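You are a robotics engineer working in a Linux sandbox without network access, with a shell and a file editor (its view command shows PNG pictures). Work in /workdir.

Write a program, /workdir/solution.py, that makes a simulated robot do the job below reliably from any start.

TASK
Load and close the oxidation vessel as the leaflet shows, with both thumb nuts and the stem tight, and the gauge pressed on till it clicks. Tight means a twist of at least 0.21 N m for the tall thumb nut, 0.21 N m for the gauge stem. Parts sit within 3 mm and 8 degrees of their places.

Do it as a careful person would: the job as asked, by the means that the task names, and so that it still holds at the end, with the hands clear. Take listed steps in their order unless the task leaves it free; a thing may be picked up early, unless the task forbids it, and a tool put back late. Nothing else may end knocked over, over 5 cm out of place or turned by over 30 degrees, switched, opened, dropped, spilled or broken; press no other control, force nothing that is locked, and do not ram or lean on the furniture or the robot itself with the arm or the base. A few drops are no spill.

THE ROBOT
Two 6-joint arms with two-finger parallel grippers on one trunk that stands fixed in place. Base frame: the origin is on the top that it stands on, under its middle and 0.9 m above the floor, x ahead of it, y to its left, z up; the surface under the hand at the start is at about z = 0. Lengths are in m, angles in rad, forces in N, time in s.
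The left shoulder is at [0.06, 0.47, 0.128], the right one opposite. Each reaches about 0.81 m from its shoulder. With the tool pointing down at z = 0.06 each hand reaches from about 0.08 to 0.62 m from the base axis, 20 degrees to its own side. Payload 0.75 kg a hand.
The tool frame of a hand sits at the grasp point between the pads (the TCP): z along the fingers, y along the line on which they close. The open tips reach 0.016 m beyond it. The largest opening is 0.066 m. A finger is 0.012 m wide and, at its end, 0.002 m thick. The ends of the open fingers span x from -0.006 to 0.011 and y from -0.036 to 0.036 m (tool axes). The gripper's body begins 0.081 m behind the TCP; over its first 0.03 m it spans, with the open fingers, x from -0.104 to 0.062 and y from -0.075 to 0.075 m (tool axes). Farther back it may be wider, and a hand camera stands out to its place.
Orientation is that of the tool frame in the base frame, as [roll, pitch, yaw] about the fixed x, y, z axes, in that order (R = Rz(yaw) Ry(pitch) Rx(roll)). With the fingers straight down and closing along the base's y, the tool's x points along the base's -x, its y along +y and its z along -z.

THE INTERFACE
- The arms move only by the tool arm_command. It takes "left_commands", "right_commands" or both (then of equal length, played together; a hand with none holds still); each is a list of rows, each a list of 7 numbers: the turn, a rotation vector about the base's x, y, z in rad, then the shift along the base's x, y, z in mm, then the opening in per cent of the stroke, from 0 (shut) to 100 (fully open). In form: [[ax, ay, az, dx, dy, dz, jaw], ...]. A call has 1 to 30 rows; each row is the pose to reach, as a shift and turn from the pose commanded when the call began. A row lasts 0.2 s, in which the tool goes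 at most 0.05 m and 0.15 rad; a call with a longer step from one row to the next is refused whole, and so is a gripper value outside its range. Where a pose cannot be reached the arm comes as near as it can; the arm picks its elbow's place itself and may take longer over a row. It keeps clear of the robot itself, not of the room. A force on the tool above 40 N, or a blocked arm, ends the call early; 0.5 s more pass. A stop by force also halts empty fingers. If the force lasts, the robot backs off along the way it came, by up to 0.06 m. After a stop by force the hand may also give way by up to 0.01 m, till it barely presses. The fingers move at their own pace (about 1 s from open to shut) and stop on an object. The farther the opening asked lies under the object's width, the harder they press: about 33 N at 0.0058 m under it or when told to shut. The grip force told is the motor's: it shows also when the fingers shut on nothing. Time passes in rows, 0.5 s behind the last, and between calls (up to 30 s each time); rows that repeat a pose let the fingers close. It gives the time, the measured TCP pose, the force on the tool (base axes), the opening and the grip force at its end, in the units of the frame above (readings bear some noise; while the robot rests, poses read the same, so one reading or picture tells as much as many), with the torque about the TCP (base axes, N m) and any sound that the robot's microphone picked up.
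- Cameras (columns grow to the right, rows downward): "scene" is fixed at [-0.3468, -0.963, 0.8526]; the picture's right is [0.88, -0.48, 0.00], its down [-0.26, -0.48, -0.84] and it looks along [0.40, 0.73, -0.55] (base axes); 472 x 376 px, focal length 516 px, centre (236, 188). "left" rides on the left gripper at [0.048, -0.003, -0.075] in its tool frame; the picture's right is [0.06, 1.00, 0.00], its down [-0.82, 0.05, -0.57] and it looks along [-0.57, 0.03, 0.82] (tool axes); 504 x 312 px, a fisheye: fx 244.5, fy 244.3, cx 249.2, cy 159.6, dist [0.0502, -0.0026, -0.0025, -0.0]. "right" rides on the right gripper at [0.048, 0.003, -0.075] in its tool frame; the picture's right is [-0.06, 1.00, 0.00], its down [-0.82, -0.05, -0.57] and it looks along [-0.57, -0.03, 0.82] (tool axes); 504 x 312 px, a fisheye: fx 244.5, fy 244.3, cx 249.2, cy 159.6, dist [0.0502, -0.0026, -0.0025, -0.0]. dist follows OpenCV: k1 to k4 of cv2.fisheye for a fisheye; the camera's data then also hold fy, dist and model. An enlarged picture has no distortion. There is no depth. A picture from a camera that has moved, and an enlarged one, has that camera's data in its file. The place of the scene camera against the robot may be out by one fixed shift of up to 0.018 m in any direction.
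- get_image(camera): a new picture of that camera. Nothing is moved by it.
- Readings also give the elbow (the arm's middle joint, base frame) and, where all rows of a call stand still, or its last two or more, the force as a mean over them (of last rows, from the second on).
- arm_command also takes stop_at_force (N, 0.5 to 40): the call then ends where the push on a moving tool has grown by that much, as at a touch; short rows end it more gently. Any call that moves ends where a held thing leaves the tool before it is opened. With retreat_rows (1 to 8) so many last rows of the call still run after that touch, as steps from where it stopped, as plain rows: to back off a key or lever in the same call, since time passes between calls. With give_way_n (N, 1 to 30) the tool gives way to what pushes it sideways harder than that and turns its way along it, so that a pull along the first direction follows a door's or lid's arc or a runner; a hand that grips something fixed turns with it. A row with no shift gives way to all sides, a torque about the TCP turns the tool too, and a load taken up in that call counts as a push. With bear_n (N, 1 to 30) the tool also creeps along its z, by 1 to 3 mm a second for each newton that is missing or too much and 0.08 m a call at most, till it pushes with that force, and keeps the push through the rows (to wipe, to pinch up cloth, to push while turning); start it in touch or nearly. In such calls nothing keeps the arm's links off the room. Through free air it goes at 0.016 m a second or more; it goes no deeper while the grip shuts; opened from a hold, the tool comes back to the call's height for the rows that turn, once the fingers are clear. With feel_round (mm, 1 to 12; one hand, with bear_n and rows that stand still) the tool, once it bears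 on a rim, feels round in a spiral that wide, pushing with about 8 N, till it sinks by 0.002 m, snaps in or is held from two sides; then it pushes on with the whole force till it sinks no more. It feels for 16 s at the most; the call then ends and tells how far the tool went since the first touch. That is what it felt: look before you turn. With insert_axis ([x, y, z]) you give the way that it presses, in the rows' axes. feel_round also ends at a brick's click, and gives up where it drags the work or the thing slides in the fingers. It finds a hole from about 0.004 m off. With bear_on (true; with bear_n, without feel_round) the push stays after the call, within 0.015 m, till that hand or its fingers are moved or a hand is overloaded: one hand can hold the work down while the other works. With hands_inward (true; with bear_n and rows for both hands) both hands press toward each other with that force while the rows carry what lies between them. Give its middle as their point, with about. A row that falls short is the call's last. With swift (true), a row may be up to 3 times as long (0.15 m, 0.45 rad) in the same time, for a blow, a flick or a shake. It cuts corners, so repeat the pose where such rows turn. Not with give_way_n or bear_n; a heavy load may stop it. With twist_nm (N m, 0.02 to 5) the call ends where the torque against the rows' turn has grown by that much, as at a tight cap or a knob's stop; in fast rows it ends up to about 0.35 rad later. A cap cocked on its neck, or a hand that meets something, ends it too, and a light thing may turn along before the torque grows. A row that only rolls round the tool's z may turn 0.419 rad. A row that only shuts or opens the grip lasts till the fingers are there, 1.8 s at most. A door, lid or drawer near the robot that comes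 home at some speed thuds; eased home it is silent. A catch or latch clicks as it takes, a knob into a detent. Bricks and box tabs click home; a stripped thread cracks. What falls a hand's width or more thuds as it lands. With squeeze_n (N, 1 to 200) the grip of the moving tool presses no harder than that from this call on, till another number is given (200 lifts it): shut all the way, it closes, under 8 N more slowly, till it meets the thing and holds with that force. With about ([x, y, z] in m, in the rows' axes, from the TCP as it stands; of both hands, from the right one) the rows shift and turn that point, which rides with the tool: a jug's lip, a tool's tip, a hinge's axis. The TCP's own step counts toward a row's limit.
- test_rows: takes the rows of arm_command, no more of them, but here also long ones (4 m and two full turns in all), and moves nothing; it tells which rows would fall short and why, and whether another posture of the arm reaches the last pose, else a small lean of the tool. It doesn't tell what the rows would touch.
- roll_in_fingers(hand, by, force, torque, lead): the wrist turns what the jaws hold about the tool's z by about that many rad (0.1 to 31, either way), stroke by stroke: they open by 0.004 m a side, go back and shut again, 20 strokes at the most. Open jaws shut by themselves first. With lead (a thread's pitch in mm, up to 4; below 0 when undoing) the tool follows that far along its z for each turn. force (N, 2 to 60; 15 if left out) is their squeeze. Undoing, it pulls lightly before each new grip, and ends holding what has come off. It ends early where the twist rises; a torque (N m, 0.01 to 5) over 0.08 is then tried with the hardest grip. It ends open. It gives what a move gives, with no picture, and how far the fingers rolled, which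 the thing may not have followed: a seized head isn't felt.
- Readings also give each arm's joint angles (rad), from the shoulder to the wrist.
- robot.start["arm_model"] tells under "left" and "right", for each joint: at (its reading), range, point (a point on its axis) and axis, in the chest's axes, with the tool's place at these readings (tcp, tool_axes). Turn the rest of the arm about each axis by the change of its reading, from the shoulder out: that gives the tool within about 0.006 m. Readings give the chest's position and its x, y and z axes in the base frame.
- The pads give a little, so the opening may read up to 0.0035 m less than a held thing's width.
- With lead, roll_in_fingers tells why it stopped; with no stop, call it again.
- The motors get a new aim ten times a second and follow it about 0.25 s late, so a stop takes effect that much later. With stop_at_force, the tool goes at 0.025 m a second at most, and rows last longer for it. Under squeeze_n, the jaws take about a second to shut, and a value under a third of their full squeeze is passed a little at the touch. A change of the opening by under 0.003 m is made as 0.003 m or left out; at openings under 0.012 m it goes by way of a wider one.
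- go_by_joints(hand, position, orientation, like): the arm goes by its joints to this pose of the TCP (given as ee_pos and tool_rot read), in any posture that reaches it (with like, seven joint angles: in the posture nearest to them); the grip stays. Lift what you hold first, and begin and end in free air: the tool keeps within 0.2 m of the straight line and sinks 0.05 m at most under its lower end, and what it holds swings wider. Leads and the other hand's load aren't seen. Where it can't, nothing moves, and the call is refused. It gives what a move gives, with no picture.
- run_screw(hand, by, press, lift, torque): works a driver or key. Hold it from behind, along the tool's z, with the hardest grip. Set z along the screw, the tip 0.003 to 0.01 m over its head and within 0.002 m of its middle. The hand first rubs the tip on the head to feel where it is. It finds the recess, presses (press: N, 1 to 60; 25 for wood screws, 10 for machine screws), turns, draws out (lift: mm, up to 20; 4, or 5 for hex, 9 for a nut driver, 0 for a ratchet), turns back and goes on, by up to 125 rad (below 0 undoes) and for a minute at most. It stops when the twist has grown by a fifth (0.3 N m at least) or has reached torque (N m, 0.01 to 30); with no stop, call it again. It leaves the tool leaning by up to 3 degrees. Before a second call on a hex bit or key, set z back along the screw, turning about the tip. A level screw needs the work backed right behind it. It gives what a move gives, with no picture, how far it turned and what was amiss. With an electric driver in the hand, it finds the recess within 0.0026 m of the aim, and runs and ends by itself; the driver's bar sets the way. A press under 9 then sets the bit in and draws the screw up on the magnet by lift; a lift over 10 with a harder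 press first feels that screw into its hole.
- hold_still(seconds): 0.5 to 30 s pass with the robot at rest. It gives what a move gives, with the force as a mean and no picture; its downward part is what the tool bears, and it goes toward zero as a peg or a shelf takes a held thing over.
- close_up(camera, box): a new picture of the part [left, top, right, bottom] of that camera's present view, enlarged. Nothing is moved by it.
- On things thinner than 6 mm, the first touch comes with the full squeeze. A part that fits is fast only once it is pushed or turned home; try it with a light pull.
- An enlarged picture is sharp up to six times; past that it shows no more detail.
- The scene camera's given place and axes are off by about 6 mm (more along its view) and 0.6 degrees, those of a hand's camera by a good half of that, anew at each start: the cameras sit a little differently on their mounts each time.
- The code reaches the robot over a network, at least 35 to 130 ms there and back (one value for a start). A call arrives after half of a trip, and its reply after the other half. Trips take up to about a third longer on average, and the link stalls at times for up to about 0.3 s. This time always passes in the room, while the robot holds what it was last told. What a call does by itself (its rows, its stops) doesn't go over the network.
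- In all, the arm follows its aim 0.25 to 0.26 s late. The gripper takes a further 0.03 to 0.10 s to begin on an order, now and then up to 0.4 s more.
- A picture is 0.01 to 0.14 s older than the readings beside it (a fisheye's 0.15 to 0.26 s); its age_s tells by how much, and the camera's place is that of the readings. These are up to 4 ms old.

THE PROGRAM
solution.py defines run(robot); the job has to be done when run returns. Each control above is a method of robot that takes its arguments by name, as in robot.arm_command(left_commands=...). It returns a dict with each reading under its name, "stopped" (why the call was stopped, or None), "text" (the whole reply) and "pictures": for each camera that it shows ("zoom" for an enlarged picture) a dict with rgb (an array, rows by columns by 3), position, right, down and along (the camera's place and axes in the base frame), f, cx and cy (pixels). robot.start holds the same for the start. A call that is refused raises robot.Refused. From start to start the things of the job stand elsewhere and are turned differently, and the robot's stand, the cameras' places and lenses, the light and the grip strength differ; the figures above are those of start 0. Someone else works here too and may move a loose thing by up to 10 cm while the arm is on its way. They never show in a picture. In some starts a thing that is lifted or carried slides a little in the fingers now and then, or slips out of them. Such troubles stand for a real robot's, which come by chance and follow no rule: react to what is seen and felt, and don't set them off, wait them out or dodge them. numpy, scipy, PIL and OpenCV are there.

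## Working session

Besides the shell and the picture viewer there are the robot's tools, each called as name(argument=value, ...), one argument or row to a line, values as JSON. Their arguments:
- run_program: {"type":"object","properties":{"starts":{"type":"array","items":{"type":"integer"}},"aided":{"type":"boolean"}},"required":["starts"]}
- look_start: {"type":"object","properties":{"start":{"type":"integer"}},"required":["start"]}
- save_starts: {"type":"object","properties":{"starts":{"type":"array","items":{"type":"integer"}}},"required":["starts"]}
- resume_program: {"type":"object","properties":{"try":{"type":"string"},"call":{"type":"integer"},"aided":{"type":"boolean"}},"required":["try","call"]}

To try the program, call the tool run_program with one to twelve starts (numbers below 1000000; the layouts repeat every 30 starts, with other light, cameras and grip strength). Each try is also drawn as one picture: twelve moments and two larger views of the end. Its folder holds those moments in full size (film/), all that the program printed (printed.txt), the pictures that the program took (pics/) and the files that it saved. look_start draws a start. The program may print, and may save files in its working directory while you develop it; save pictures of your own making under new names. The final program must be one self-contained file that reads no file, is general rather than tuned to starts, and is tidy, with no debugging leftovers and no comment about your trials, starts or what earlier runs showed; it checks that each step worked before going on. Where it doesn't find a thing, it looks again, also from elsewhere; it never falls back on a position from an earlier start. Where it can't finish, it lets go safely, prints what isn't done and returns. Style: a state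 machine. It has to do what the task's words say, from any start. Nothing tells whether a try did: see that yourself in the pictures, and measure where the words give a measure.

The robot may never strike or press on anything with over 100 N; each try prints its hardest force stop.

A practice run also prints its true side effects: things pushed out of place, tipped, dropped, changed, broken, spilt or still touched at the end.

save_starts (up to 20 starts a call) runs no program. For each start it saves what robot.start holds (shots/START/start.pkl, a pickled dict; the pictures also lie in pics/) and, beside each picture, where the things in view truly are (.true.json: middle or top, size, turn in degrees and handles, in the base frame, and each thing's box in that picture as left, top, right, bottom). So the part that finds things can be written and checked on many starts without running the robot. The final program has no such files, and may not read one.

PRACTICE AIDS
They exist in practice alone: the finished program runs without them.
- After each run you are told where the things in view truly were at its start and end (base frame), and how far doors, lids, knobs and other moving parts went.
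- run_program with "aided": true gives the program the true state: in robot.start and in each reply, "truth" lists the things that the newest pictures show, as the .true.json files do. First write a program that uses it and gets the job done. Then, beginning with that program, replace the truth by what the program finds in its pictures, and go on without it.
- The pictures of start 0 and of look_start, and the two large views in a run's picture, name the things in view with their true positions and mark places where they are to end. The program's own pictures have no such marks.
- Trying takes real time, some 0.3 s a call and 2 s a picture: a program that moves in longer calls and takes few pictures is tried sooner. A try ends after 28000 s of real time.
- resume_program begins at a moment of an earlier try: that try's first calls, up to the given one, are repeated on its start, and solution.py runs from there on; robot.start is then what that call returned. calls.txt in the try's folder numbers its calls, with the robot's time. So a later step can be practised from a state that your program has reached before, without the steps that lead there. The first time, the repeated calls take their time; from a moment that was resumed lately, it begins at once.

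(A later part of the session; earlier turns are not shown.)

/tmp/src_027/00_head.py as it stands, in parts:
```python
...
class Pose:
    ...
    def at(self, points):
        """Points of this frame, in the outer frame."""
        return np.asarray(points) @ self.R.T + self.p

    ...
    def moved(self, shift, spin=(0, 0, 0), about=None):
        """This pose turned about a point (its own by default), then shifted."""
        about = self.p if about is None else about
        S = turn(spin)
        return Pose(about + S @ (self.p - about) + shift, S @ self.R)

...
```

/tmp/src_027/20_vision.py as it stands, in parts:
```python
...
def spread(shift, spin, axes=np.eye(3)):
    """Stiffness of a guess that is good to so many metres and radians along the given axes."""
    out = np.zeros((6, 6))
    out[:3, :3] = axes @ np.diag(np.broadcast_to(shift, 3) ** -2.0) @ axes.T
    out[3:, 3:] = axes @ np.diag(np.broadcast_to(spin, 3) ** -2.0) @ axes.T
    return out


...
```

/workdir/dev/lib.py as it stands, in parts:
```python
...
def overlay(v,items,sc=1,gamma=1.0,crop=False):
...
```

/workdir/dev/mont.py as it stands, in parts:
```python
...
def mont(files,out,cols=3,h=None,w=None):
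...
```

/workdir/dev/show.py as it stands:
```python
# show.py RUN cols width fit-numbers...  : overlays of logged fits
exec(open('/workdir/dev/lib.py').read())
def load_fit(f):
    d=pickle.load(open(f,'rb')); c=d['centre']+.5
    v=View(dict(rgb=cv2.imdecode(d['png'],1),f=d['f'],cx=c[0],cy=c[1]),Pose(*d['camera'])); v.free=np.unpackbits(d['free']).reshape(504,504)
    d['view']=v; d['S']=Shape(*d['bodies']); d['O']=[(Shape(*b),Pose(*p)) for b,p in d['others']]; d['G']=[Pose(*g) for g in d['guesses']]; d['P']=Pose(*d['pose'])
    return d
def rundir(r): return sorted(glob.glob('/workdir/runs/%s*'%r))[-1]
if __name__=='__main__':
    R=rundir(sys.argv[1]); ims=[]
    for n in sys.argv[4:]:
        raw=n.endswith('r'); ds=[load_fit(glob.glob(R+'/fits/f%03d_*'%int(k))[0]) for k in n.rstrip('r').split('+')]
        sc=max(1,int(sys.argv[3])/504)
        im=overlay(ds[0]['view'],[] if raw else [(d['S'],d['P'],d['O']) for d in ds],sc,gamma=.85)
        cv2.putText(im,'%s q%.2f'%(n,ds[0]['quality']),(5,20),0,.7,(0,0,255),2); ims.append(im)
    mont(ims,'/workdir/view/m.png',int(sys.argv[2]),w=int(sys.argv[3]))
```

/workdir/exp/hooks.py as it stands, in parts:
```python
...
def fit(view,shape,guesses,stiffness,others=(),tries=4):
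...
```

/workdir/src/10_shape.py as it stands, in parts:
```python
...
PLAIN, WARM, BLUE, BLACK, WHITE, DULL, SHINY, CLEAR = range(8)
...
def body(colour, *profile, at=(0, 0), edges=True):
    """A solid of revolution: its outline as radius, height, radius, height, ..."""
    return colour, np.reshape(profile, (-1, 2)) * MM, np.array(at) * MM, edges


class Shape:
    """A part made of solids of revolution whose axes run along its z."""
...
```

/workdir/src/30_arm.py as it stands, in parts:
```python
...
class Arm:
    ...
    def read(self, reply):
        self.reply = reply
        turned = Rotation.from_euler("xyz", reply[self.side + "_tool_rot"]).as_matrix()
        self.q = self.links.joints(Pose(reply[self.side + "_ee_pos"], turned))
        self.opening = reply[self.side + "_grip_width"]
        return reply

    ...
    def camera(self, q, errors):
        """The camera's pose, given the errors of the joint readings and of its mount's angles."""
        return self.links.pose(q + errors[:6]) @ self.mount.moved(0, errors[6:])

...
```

View /workdir/runs/030_start48/film.png

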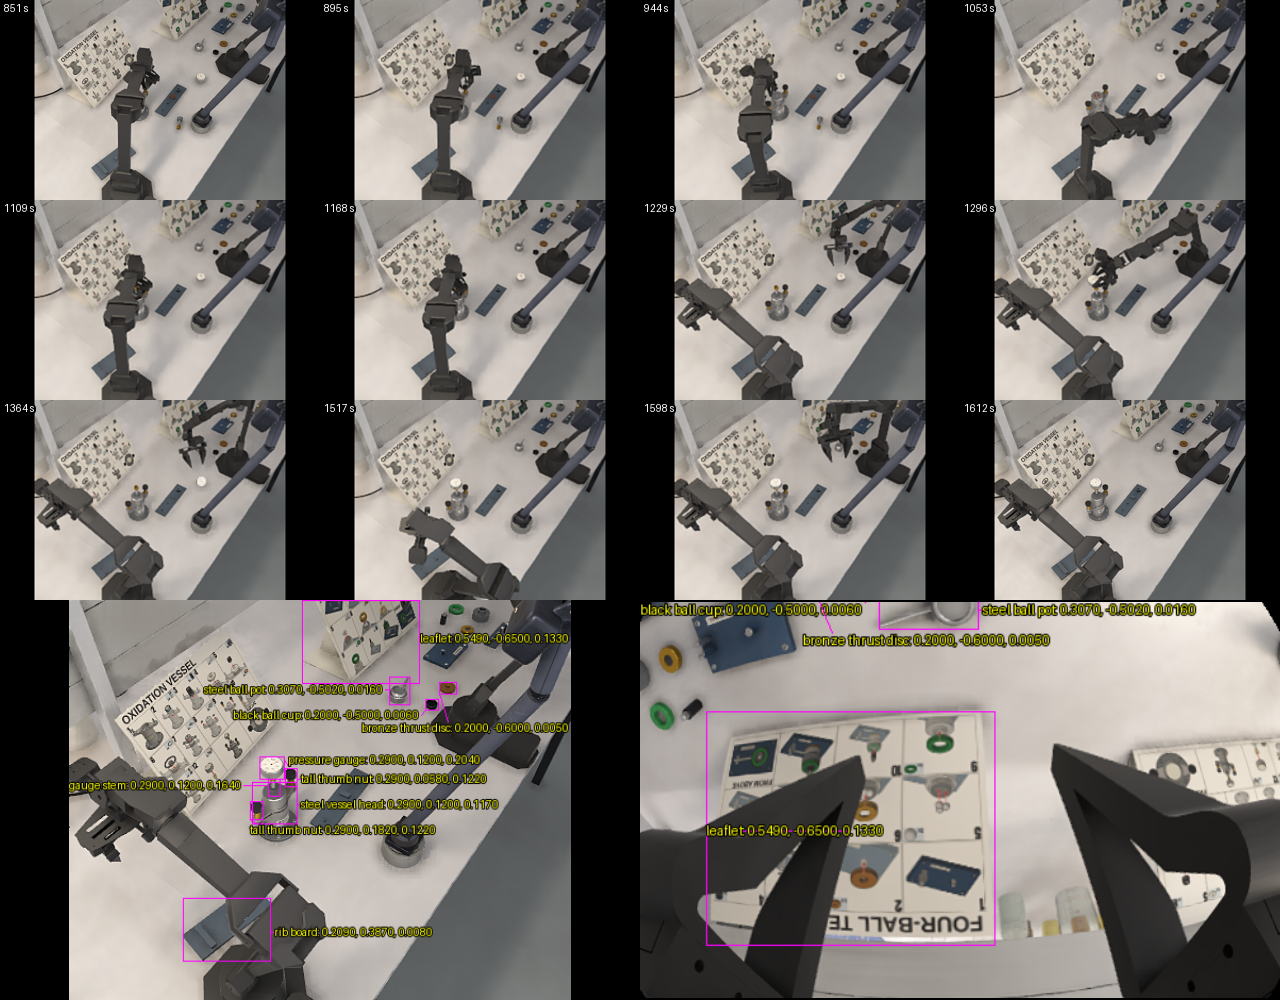

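```bash
cd /workdir && W=260 dev/lg 030_start48 670 800 "approach" | head -150
```

```text
[670 1220] PLAN 0.49 right (52, 29, 6) tilt -45 [0.57 1.36 2.35 0.88 1.03 -2.43] None
[670 1220] STATE reach gauge right
[674 1229] f082_GAUGE q 0.63 n 333 p [154.4 -244.8 1.1] d [0.5 0.8 2.6] lean 0.4
[676 1232] f083_GAUGE q 0.57 n 503 p [154.3 -245. 1. ] d [-0.1 -0.1 -0.1] lean 0.4
[676 1232] grasp miss [0.16 -0.08 37.45] 0.0367
[678 1234] f084_GAUGE q 0.56 n 503 p [154.9 -245.1 1.2] d [0.6 -0.2 0.2] lean 0.6
[678 1234] grasp miss [0.89 -1.25 -0.8 ]
[678 1234] TRUTH reach gauge [([0.154, -0.246, 0.02], 0, 0.0, 84.0)]
[678 1234] STATE lift gauge right
[679 1236] closed 0.0503 30.7
[681 1237] f085_GAUGE q 0.54 n 394 p [153.9 -246.2 42. ] d [0.5 0.4 0.1] lean 1.8
[681 1237] held 0.0503 [4.61 -0.44 7.51] [0.97 0.33 -1.31]
[681 1237] STATE carry gauge right
[682 1244] STATE align gauge right
[683 1244] f086_GAUGE q 0.53 n 309 p [294.9 119.9 203.6] d [-0.1 -0.1 -1. ] lean 0.9
[683 1244] f087_mix q 0.66 n 269 p [295. 119.5 -0.2] d [2.5 -0. -0.2] lean 0.3
[683 1244] miss [-0.96 -0.16 -4.83] [-0.72 -0.49 0. ]
[686 1250] f088_GAUGE q 0.53 n 322 p [294.6 120.4 195.2] d [0.1 0.6 -0.2] lean 0.2
[686 1250] f089_mix q 0.67 n 329 p [294.6 118.9 0.1] d [-0.4 -0.4 0.4] lean 0.3
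[686 1250] miss [-1.08 -1.06 3.9 ] [0.14 0.05 0. ]
[691 1262] f090_GAUGE q 0.53 n 314 p [294. 118.7 203.4] d [0. -0. -0.] lean 0.2
[691 1262] f091_mix q 0.68 n 284 p [294.8 119.2 -0.1] d [0.1 0.2 -0.3] lean 0.4
[691 1262] miss [-0.42 0.8 -4.51] [-0.1 0.13 -0. ]
[693 1265] f092_GAUGE q 0.55 n 323 p [293.1 119.3 197.2] d [0. 0.2 -0. ] lean 0.1
[693 1265] f093_mix q 0.67 n 347 p [294.5 119.4 -0. ] d [-0.1 0.2 0.1] lean 0.3
[693 1265] miss [0.46 0.39 1.76] [-0.06 0.04 0. ]
[693 1265] STATE insert gauge right
[695 1267] f094_GAUGE q 0.54 n 318 p [293.7 119.5 191.5] d [-0. 0.2 -0.1] lean 0.2
[695 1267] f095_mix q 0.69 n 376 p [294.7 119.1 0.2] d [0.2 -0.3 0.2] lean 0.3
[695 1267] lowered [-0.05 0.13 7.28] wanted 7.0 0.1524 [1.6, 5.2, 0.8]
[695 1267] TRUTH insert gauge [([0.29, 0.12, 0.21], 0, 0.19, 20.0)]
[695 1267] STATE press gauge right
[697 1270] f096_GAUGE q 0.47 n 300 p [293.9 120.5 186. ] d [-0.2 -0.3 -0. ] lean 2.1
[697 1270] f097_mix q 0.70 n 338 p [294.6 118.8 0.3] d [-0.2 -0.3 0.1] lean 0.4
[697 1270] PRESS 10 [0.7, 2.1, 9.1] [-0.39 -1.42 -1.67] [([0.29, 0.12, 0.205], 1, 0.185, 19.0)]
[699 1274] f098_GAUGE q 0.45 n 308 p [294.3 120.6 187.5] d [-0.5 -1.8 2.6] lean 3.8
[699 1274] f099_mix q 0.67 n 340 p [294.8 118.2 0.5] d [0.2 -0.5 0.2] lean 0.4
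[699 1274] PRESS 20 [-3.3, -5.9, 18.2] [-0.67 -1.97 -3.04] [([0.29, 0.121, 0.204], 2, 0.183, 19.0)]
[700 1278] NOTE arm_command heard snap
[701 1278] f100_GAUGE q 0.08 n 284 p [295.7 126.2 180.3] d [0.4 0.7 2.1] lean 4.1
[701 1278] f101_GAUGE q 0.60 n 168 p [293.8 120.3 184.6] d [-0.9 -3. 5.5] lean 1.1
[701 1278] f102_mix q 0.64 n 368 p [294.2 118. 0.6] d [-0.5 -0.2 0.1] lean 0.3
[701 1278] PRESS 30 snap [-4.3, -6.0, 25.9] [-0.5 -1.69 -0.06] [([0.29, 0.12, 0.204], 1, 0.184, 18.0)]
[701 1278] TROUBLE press the gauge does not click [([0.29, 0.12, 0.204], 1, 0.184, 18.0)]
[701 1278] STATE recover gauge right
[702 1280] STATE carry gauge right
[703 1283] big miss right [-0.6 -2.7 -23.6] [-1.3 3.5 0.8] q0 [1.19 0.92 1.04 0.13 0.56 -0.18] q [1.33 0.88 0.95 -0.55 0.76 0.78] dq [-17. -7. 38. 76. -24. -34.]
[703 1283] STATE align gauge right
[704 1283] f103_GAUGE q 0.56 n 189 p [289. 115.3 184.3] d [-0.7 -0.8 1. ] lean 2.4
[704 1283] f104_mix q 0.65 n 476 p [293. 117.5 0.1] d [1. -1.5 0.1] lean 0.4
[704 1283] miss [3.88 3.48 14.86] [1.11 -2.11 -0. ]
[708 1296] NOTE arm_command heard pop
[709 1296] f105_GAUGE q 0.48 n 198 p [298.4 119.1 203.3] d [-0.1 0.1 1. ] lean 0.6
[709 1296] f106_mix q 0.66 n 232 p [293.5 117.9 -0.4] d [0.5 0.2 -0.5] lean 0.3
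[709 1296] miss [-5.04 -0.3 -4.66] [-0.63 -0.12 -0. ]
[713 1304] f107_GAUGE q 0.50 n 200 p [293.4 118.5 197.8] d [-0. -0.1 0.3] lean 0.6
[713 1304] f108_mix q 0.62 n 283 p [293.4 118.2 -0.4] d [0.1 0.3 -0. ] lean 0.3
[713 1304] miss [0.14 0.67 0.78] [-0.57 0.16 0. ]
[713 1304] STATE insert gauge right
[715 1306] f109_GAUGE q 0.52 n 196 p [294.5 119.8 197.5] d [-0.2 -0.2 0.2] lean 1.6
[715 1306] f110_mix q 0.62 n 274 p [293.5 118.6 -0.5] d [0.2 0.2 -0.1] lean 0.2
[715 1306] lowered [0.56 0.6 14.01] wanted 7.0 1.5809 [0.1, 5.1, 5.0]
[715 1306] TROUBLE insert the gauge does not go in [([0.295, 0.124, 0.215], 2, 0.194, 2.0)]
[715 1306] STATE recover gauge right
[716 1307] STATE carry gauge right
[717 1310] STATE align gauge right
[718 1310] f111_GAUGE q 0.50 n 195 p [290.2 121.2 212.8] d [-0. -0. 0.] lean 0.5
[718 1310] f112_mix q 0.69 n 207 p [293.8 118.4 -0.8] d [1.9 -0.9 -0.8] lean 0.2
[718 1310] miss [3.69 -2.18 -14.53] [-0.44 0.12 -0. ]
[721 1316] f113_GAUGE q 0.51 n 197 p [293. 118.2 200.6] d [-0. -0. 0.] lean 0.5
[721 1316] f114_mix q 0.63 n 280 p [293.4 118.8 -0.6] d [-0.3 0.4 0.1] lean 0.2
[721 1316] miss [0.72 1.24 -2.23] [0.41 -0.34 0. ]
[726 1327] f115_GAUGE q 0.51 n 198 p [293.1 118.5 197.8] d [-0.1 -0. -0. ] lean 0.5
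[726 1327] f116_mix q 0.62 n 296 p [293.5 118.8 -0.5] d [0.1 -0. 0.1] lean 0.2
[726 1327] miss [0.75 0.91 0.62] [0.47 -0.16 -0. ]
[731 1339] f117_GAUGE q 0.51 n 198 p [293.1 118.8 197.7] d [0. 0. -0.] lean 0.2
[731 1339] f118_mix q 0.63 n 293 p [293.4 118.7 -0.5] d [-0.1 -0.1 0. ] lean 0.2
[731 1339] miss [0.61 0.65 0.77] [0.21 0.09 0. ]
[733 1342] f119_GAUGE q 0.53 n 199 p [293.5 118.7 199.2] d [-0. -0. 0.1] lean 0.2
[733 1342] f120_mix q 0.63 n 279 p [293.4 118.8 -0.7] d [0.1 -0. -0.1] lean 0.2
[733 1342] miss [0.5 0.59 -0.86] [-0.02 0.24 0. ]
[733 1342] STATE insert gauge right
[735 1344] f121_GAUGE q 0.53 n 197 p [294.2 120.3 197.7] d [-0.2 0. 0. ] lean 0.7
[735 1344] f122_mix q 0.62 n 274 p [293.1 118.8 -0.8] d [-0.2 0. -0.1] lean 0.3
[735 1344] lowered [0.34 0.97 14.46] wanted 7.0 0.7072 [-0.2, 3.3, 6.8]
[735 1344] TROUBLE insert the gauge does not go in [([0.295, 0.125, 0.215], 3, 0.193, 2.0)]
[735 1344] STATE recover gauge right
[736 1345] STATE set_down gauge right
[739 1354] f123_GAUGE q 0.47 n 260 p [155.7 -243.8 25. ] d [0.3 -0.1 -0.2] lean 0.2
[739 1354] setting [0.16 -0.24 0.02] 0.6213
[740 1356] set [0.15 -0.24 0. ] 1.4618
[743 1359] STATE plan gauge right
[743 1359] PLAN 0.53 right (52, 29, 6) tilt -45 [0.64 1.28 2.21 0.73 1.15 -2.47] None
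[743 1359] STATE reach gauge right
[746 1363] f124_GAUGE q 0.11 n 335 p [155.5 -240.9 3.2] d [1.9 1.1 2.1] lean 0.7
[746 1363] TROUBLE reach the gauge is not where it was [([0.145, -0.233, 0.016], 42, -0.023, 82.0)]
[746 1363] STATE recover gauge right
[749 1367] STATE find gauge right
[751 1371] candidates [(0.54), (0.29), (0.02)]
[751 1371] located gauge 0.54 [0.14 -0.23 0.01] 42.0
[751 1371] TRUTH find gauge [([0.145, -0.233, 0.016], 42, -0.023, 82.0)]
[751 1371] STATE plan gauge right
[751 1371] PLAN 0.58 right (52, 29, 6) tilt -45 [1.26 1.47 2.21 0.01 0.8 -1.05] None
[751 1371] STATE reach gauge right
[754 1377] f125_GAUGE q 0.75 n 332 p [153.3 -241.5 2.4] d [1.2 0.5 2.7] lean 42.1
[756 1380] f126_GAUGE q 0.62 n 497 p [153.5 -241.8 2.9] d [0.2 -0.3 0.4] lean 42.2
[756 1380] grasp miss [-0.21 0.12 37.7 ] 0.037
[758 1382] f127_GAUGE q 0.57 n 497 p [153.6 -242.1 3.2] d [0.1 -0.3 0.3] lean 42.2
[758 1382] grasp miss [-0.38 -0.12 -0.43]
[758 1382] TRUTH reach gauge [([0.145, -0.233, 0.016], 42, -0.023, 82.0)]
[758 1382] STATE lift gauge right
[759 1384] closed 0.0507 31.3
[761 1385] f128_GAUGE q 0.54 n 411 p [152.6 -243.6 43.7] d [0.3 0.6 -0.4] lean 42.1
[761 1385] held 0.0507 [2.92 -0.6 9.22] [-0.09 -0.17 0.58]
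[761 1385] STATE carry gauge right
[762 1392] STATE align gauge right
[763 1392] f129_GAUGE q 0.56 n 329 p [292.9 121.4 207.9] d [0.2 0.3 -0.1] lean 0.5
[763 1392] f130_mix q 0.65 n 338 p [294.2 119.3 -0.4] d [1.9 -0.2 -0.4] lean 0.2
[763 1392] miss [0.74 -1.91 -9.3 ] [0.35 0.3 -0. ]
[765 1395] f131_GAUGE q 0.55 n 354 p [293.7 119.4 193.6] d [0.1 0.1 -0. ] lean 0.3
[765 1395] f132_mix q 0.64 n 501 p [294.1 118.3 -0.1] d [-0.1 -0.8 0.3] lean 0.3
[765 1395] miss [-0.29 -0.55 5.3 ] [0.25 -0.19 -0. ]
[769 1404] f133_GAUGE q 0.58 n 343 p [293.7 118.8 198.7] d [-0. -0. 0.1] lean 0.8
[769 1404] f134_mix q 0.65 n 451 p [294.1 118.6 -0.1] d [-0. 0.2 0. ] lean 0.3
[769 1404] miss [-0.34 0.31 0.25] [-0.5 0.56 -0. ]
[769 1404] STATE insert gauge right
[771 1405] f135_GAUGE q 0.57 n 353 p [293.9 118.8 193.8] d [-0. -0. -0.] lean 0.6
[771 1405] f136_mix q 0.65 n 492 p [293.9 118.3 0.1] d [-0.2 -0.2 0.1] lean 0.3
[771 1405] lowered [0.74 -0.16 9.71] wanted 7.0 0.6386 [2.0, 7.8, 0.8]
[771 1405] TRUTH insert gauge [([0.29, 0.119, 0.212], 1, 0.192, 19.0)]
[771 1405] STATE press gauge right
[773 1409] f137_GAUGE q 0.44 n 330 p [293.7 119.6 186.1] d [-0.3 -0.5 -0.2] lean 2.4
[773 1409] f138_mix q 0.67 n 481 p [293.6 118.1 0.4] d [-0.3 -0.2 0.3] lean 0.3
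[773 1409] PRESS 10 [1.4, 3.8, 8.5] [-0.7 -0.76 -1.74] [([0.29, 0.12, 0.205], 2, 0.184, 19.0)]
[774 1413] NOTE arm_command heard snap
[775 1413] f139_GAUGE q 0.37 n 328 p [293.6 120. 186.7] d [-1.1 -1.7 2.4] lean 5.2
[775 1413] f140_mix q 0.67 n 434 p [293.6 117.9 0.2] d [0.1 -0.1 -0.1] lean 0.3
[775 1413] PRESS 20 snap [-5.9, -7.9, 19.5] [-0.52 -1.27 -2.49] [([0.29, 0.12, 0.204], 0, 0.184, 19.0)]
[777 1416] f141_GAUGE q 0.16 n 260 p [295.9 125.9 160.9] d [-0.1 -0.1 -2.8] lean 6.5
[777 1416] f142_GAUGE q 0.34 n 176 p [302.3 135.8 167.8] d [7.4 12.6 3.6] lean 0.4
[777 1416] f143_mix q 0.66 n 353 p [293.1 117.9 -0.6] d [-0.4 0. -0.9] lean 0.3
[777 1416] PRESS 30 [-0.8, 4.2, 21.1] [-9.59 -16.91 15.57] [([0.29, 0.12, 0.204], 0, 0.184, 21.0)]
[777 1416] TROUBLE press the gauge does not click [([0.29, 0.12, 0.204], 0, 0.184, 21.0)]
[777 1416] STATE recover gauge right
[778 1418] big miss right [0. -0.4 -30.3] [-2.7 1.1 0.2] q0 [1.26 0.93 1.12 -0.36 0.47 0.45] q [1.26 0.92 1.07 -0.3 0.55 0.39] dq [-2. -32. 24. 8. -7. -6.]
[778 1418] STATE carry gauge right
[779 1421] STOP arm_command stopped in row 11 (right hand): the held thing left the tool; the commanded pose is now the measured one
[779 1421] NOTE arm_command stopped in row 11 (right hand) the held thing left the tool; the commanded pose is now the measured one
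[779 1421] big miss right [2.7 -12.3 -38.9] [-8.9 -3.2 -3.6] q0 [1.26 0.92 1.07 -0.3 0.55 0.39] q [1.03 0.85 0.9 0.55 1. -0.91] dq [29. 8. 62. -192. -24. 121.]
[779 1421] TROUBLE carry the right arm was stopped: stopped in row 11 (right hand): the held thing left the tool; the commanded pose is now the measured one [([0.29, 0.12, 0.204], 0, 0.184, 25.0)]
```

```bash
cd /workdir && python3 dev/show.py 030_start48 3 504 92+93 98+99 101+102 117+118 121+122 141+143; grep -h "closed" runs/027_*/log.txt | awk '{print $5}' | tr '\n' ' '
```

```text
10.8 7.7 10.1 6.5 6.2 4.9 6.1 5.3 5.0 5.9 5.6 10.4 4.1 10.2 3.9 7.7 12.1 27.9 6.4 5.1 28.0 28.2 27.9 27.9 27.8 27.7 10.8 8.0 11.5 4.8 11.8 28.9 28.7 11.2 9.2 10.8 4.2 4.4 5.4 12.8 30.9 6.1 6.6 31.0 30.9 31.2 30.8 30.5 8.7 30.9 30.9 31.1 
```

View /workdir/view/m.png

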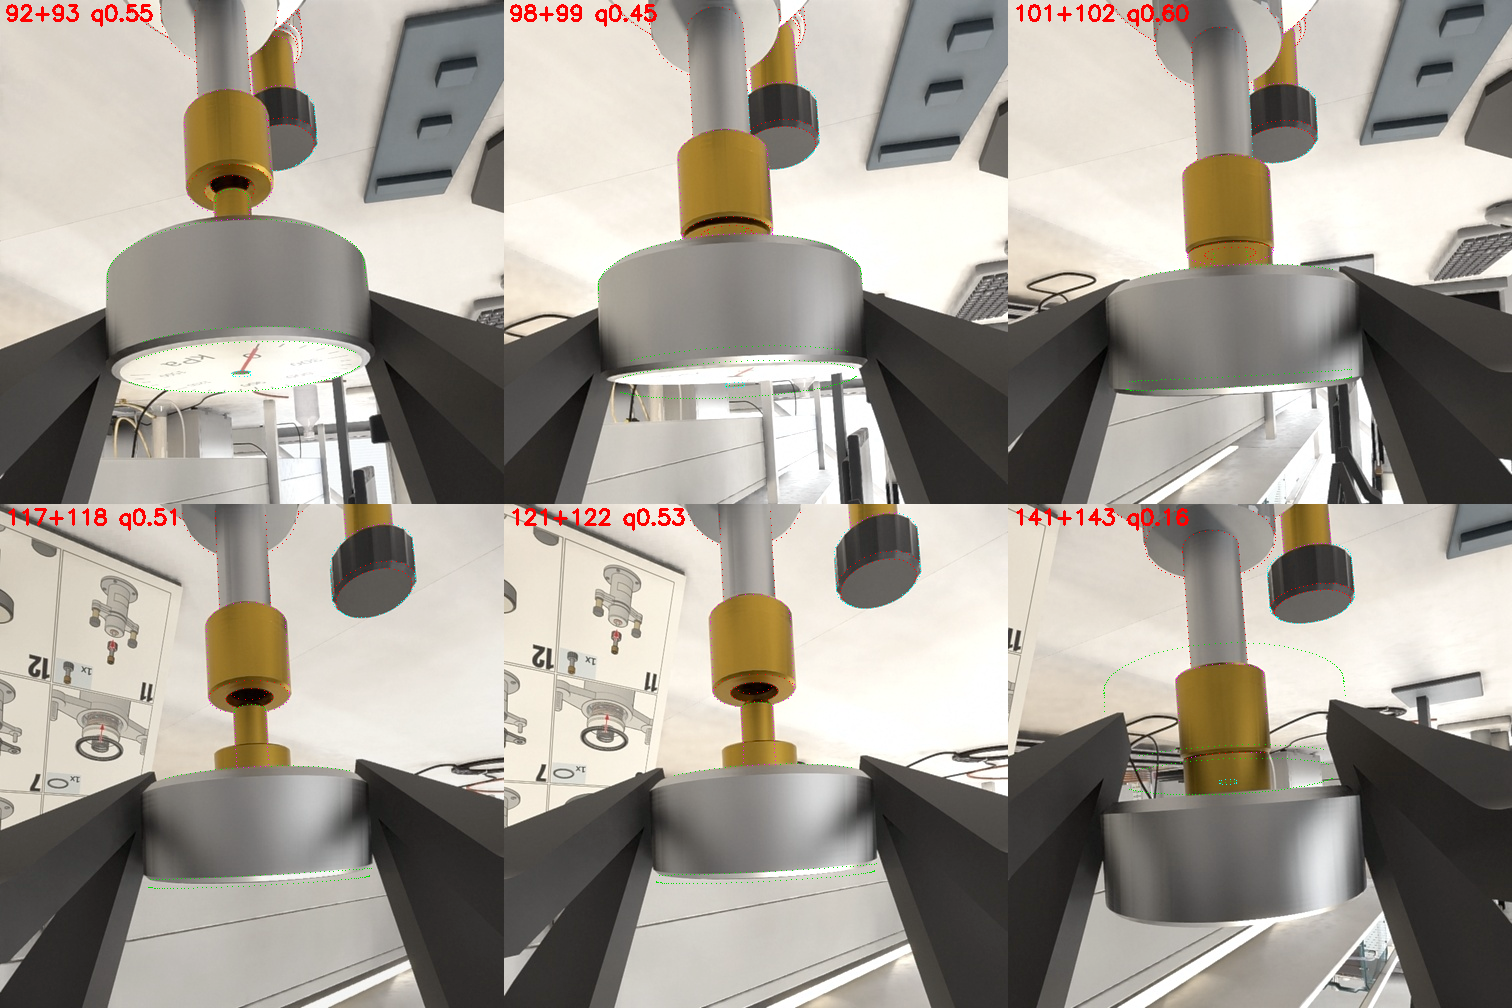

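```bash
cd /workdir && cat > /tmp/g1.py <<'EOF'
import sys; sys.argv=['x']
__name__='x'
exec(open('/workdir/dev/show.py').read())
R=rundir('030_start48')
def G(p):
    rc,zc,zb,ch,zt,ct,rd,zd,rp=p
    return Shape(body(WARM,0,0,rp-.6,0,rp,.6,rp,zc,rc,zc,rc,zb),body(PLAIN,0,zb,26-ch,zb,26,zb+ch,26,zt,26-ct,zt+ct,rd,zt+ct),body(WHITE,rd,zd,0,zd),body(BLACK,1.85,zd,1.85,zd+.5,0,zd+.5))
ds=[load_fit(glob.glob(R+'/fits/f%03d_*'%k)[0]) for k in (83,84,85,92,98,101,117,121,126,128,131,139)]
def score(p,upd=False,wide=False):
    S=G(p); qs=[]
    for d in ds:
        g=d['P']; piv=g.at(S.middle)
        gs=[g.moved(0,a*d['view'].camera.R[:,0],piv) for a in((0,-.12,.12) if wide else (0,))]
        f=fit(d['view'],S,gs,spread(.004 if wide else .002,.1 if wide else .04),d['O'],tries=6 if wide else 1); qs.append(f.quality)
        if upd: d['P']=f.pose
    return np.mean(qs),np.round(qs,2)
p=np.array([8.3,11,18,1.5,37,1.5,23.8,38.5,3.6]); b=score(p,True,True); print(b); b=score(p,True)[0]
for it in range(3):
    for i in range(len(p)):
        for st in (.8,.3) if it<2 else (.15,):
            for s in (st,-st):
                while True:
                    q=p.copy(); q[i]+=s; v=score(q)[0]
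                    if v>b+.0005: p,b=q,v
                    else: break
    b,qs=score(p,True,it==0); print(p,b,qs,flush=True); b=score(p)[0]
mont([overlay(d['view'],[(G(p),d['P'],d['O'])],1.5,gamma=.85) for d in ds[1:10:2]+[ds[6]]],'/workdir/view/m.png',3,w=640)
EOF
time python3 /tmp/g1.py
```

```text
(np.float64(0.5498612308622257), array([0.48, 0.58, 0.61, 0.62, 0.49, 0.52, 0.54, 0.55, 0.53, 0.64, 0.59, 0.45]))
[ 8.6 10.5 18.3  1.8 37.   1.5 24.1 38.5  3.6] 0.6334574266082861 [0.58 0.67 0.72 0.68 0.5  0.71 0.65 0.66 0.59 0.71 0.63 0.51]
[ 8.6 10.8 18.3  1.8 37.   1.5 24.4 38.5  3.9] 0.6158081511834236 [0.53 0.6  0.7  0.66 0.49 0.71 0.64 0.65 0.54 0.71 0.62 0.51]
[ 8.6  10.8  18.15  1.8  37.    1.5  24.55 38.5   3.75] 0.6240212697518522 [0.58 0.65 0.7  0.66 0.46 0.7  0.66 0.67 0.57 0.71 0.63 0.51]
real	1m46.183s
user	1m17.931s
sys	0m28.377s
```

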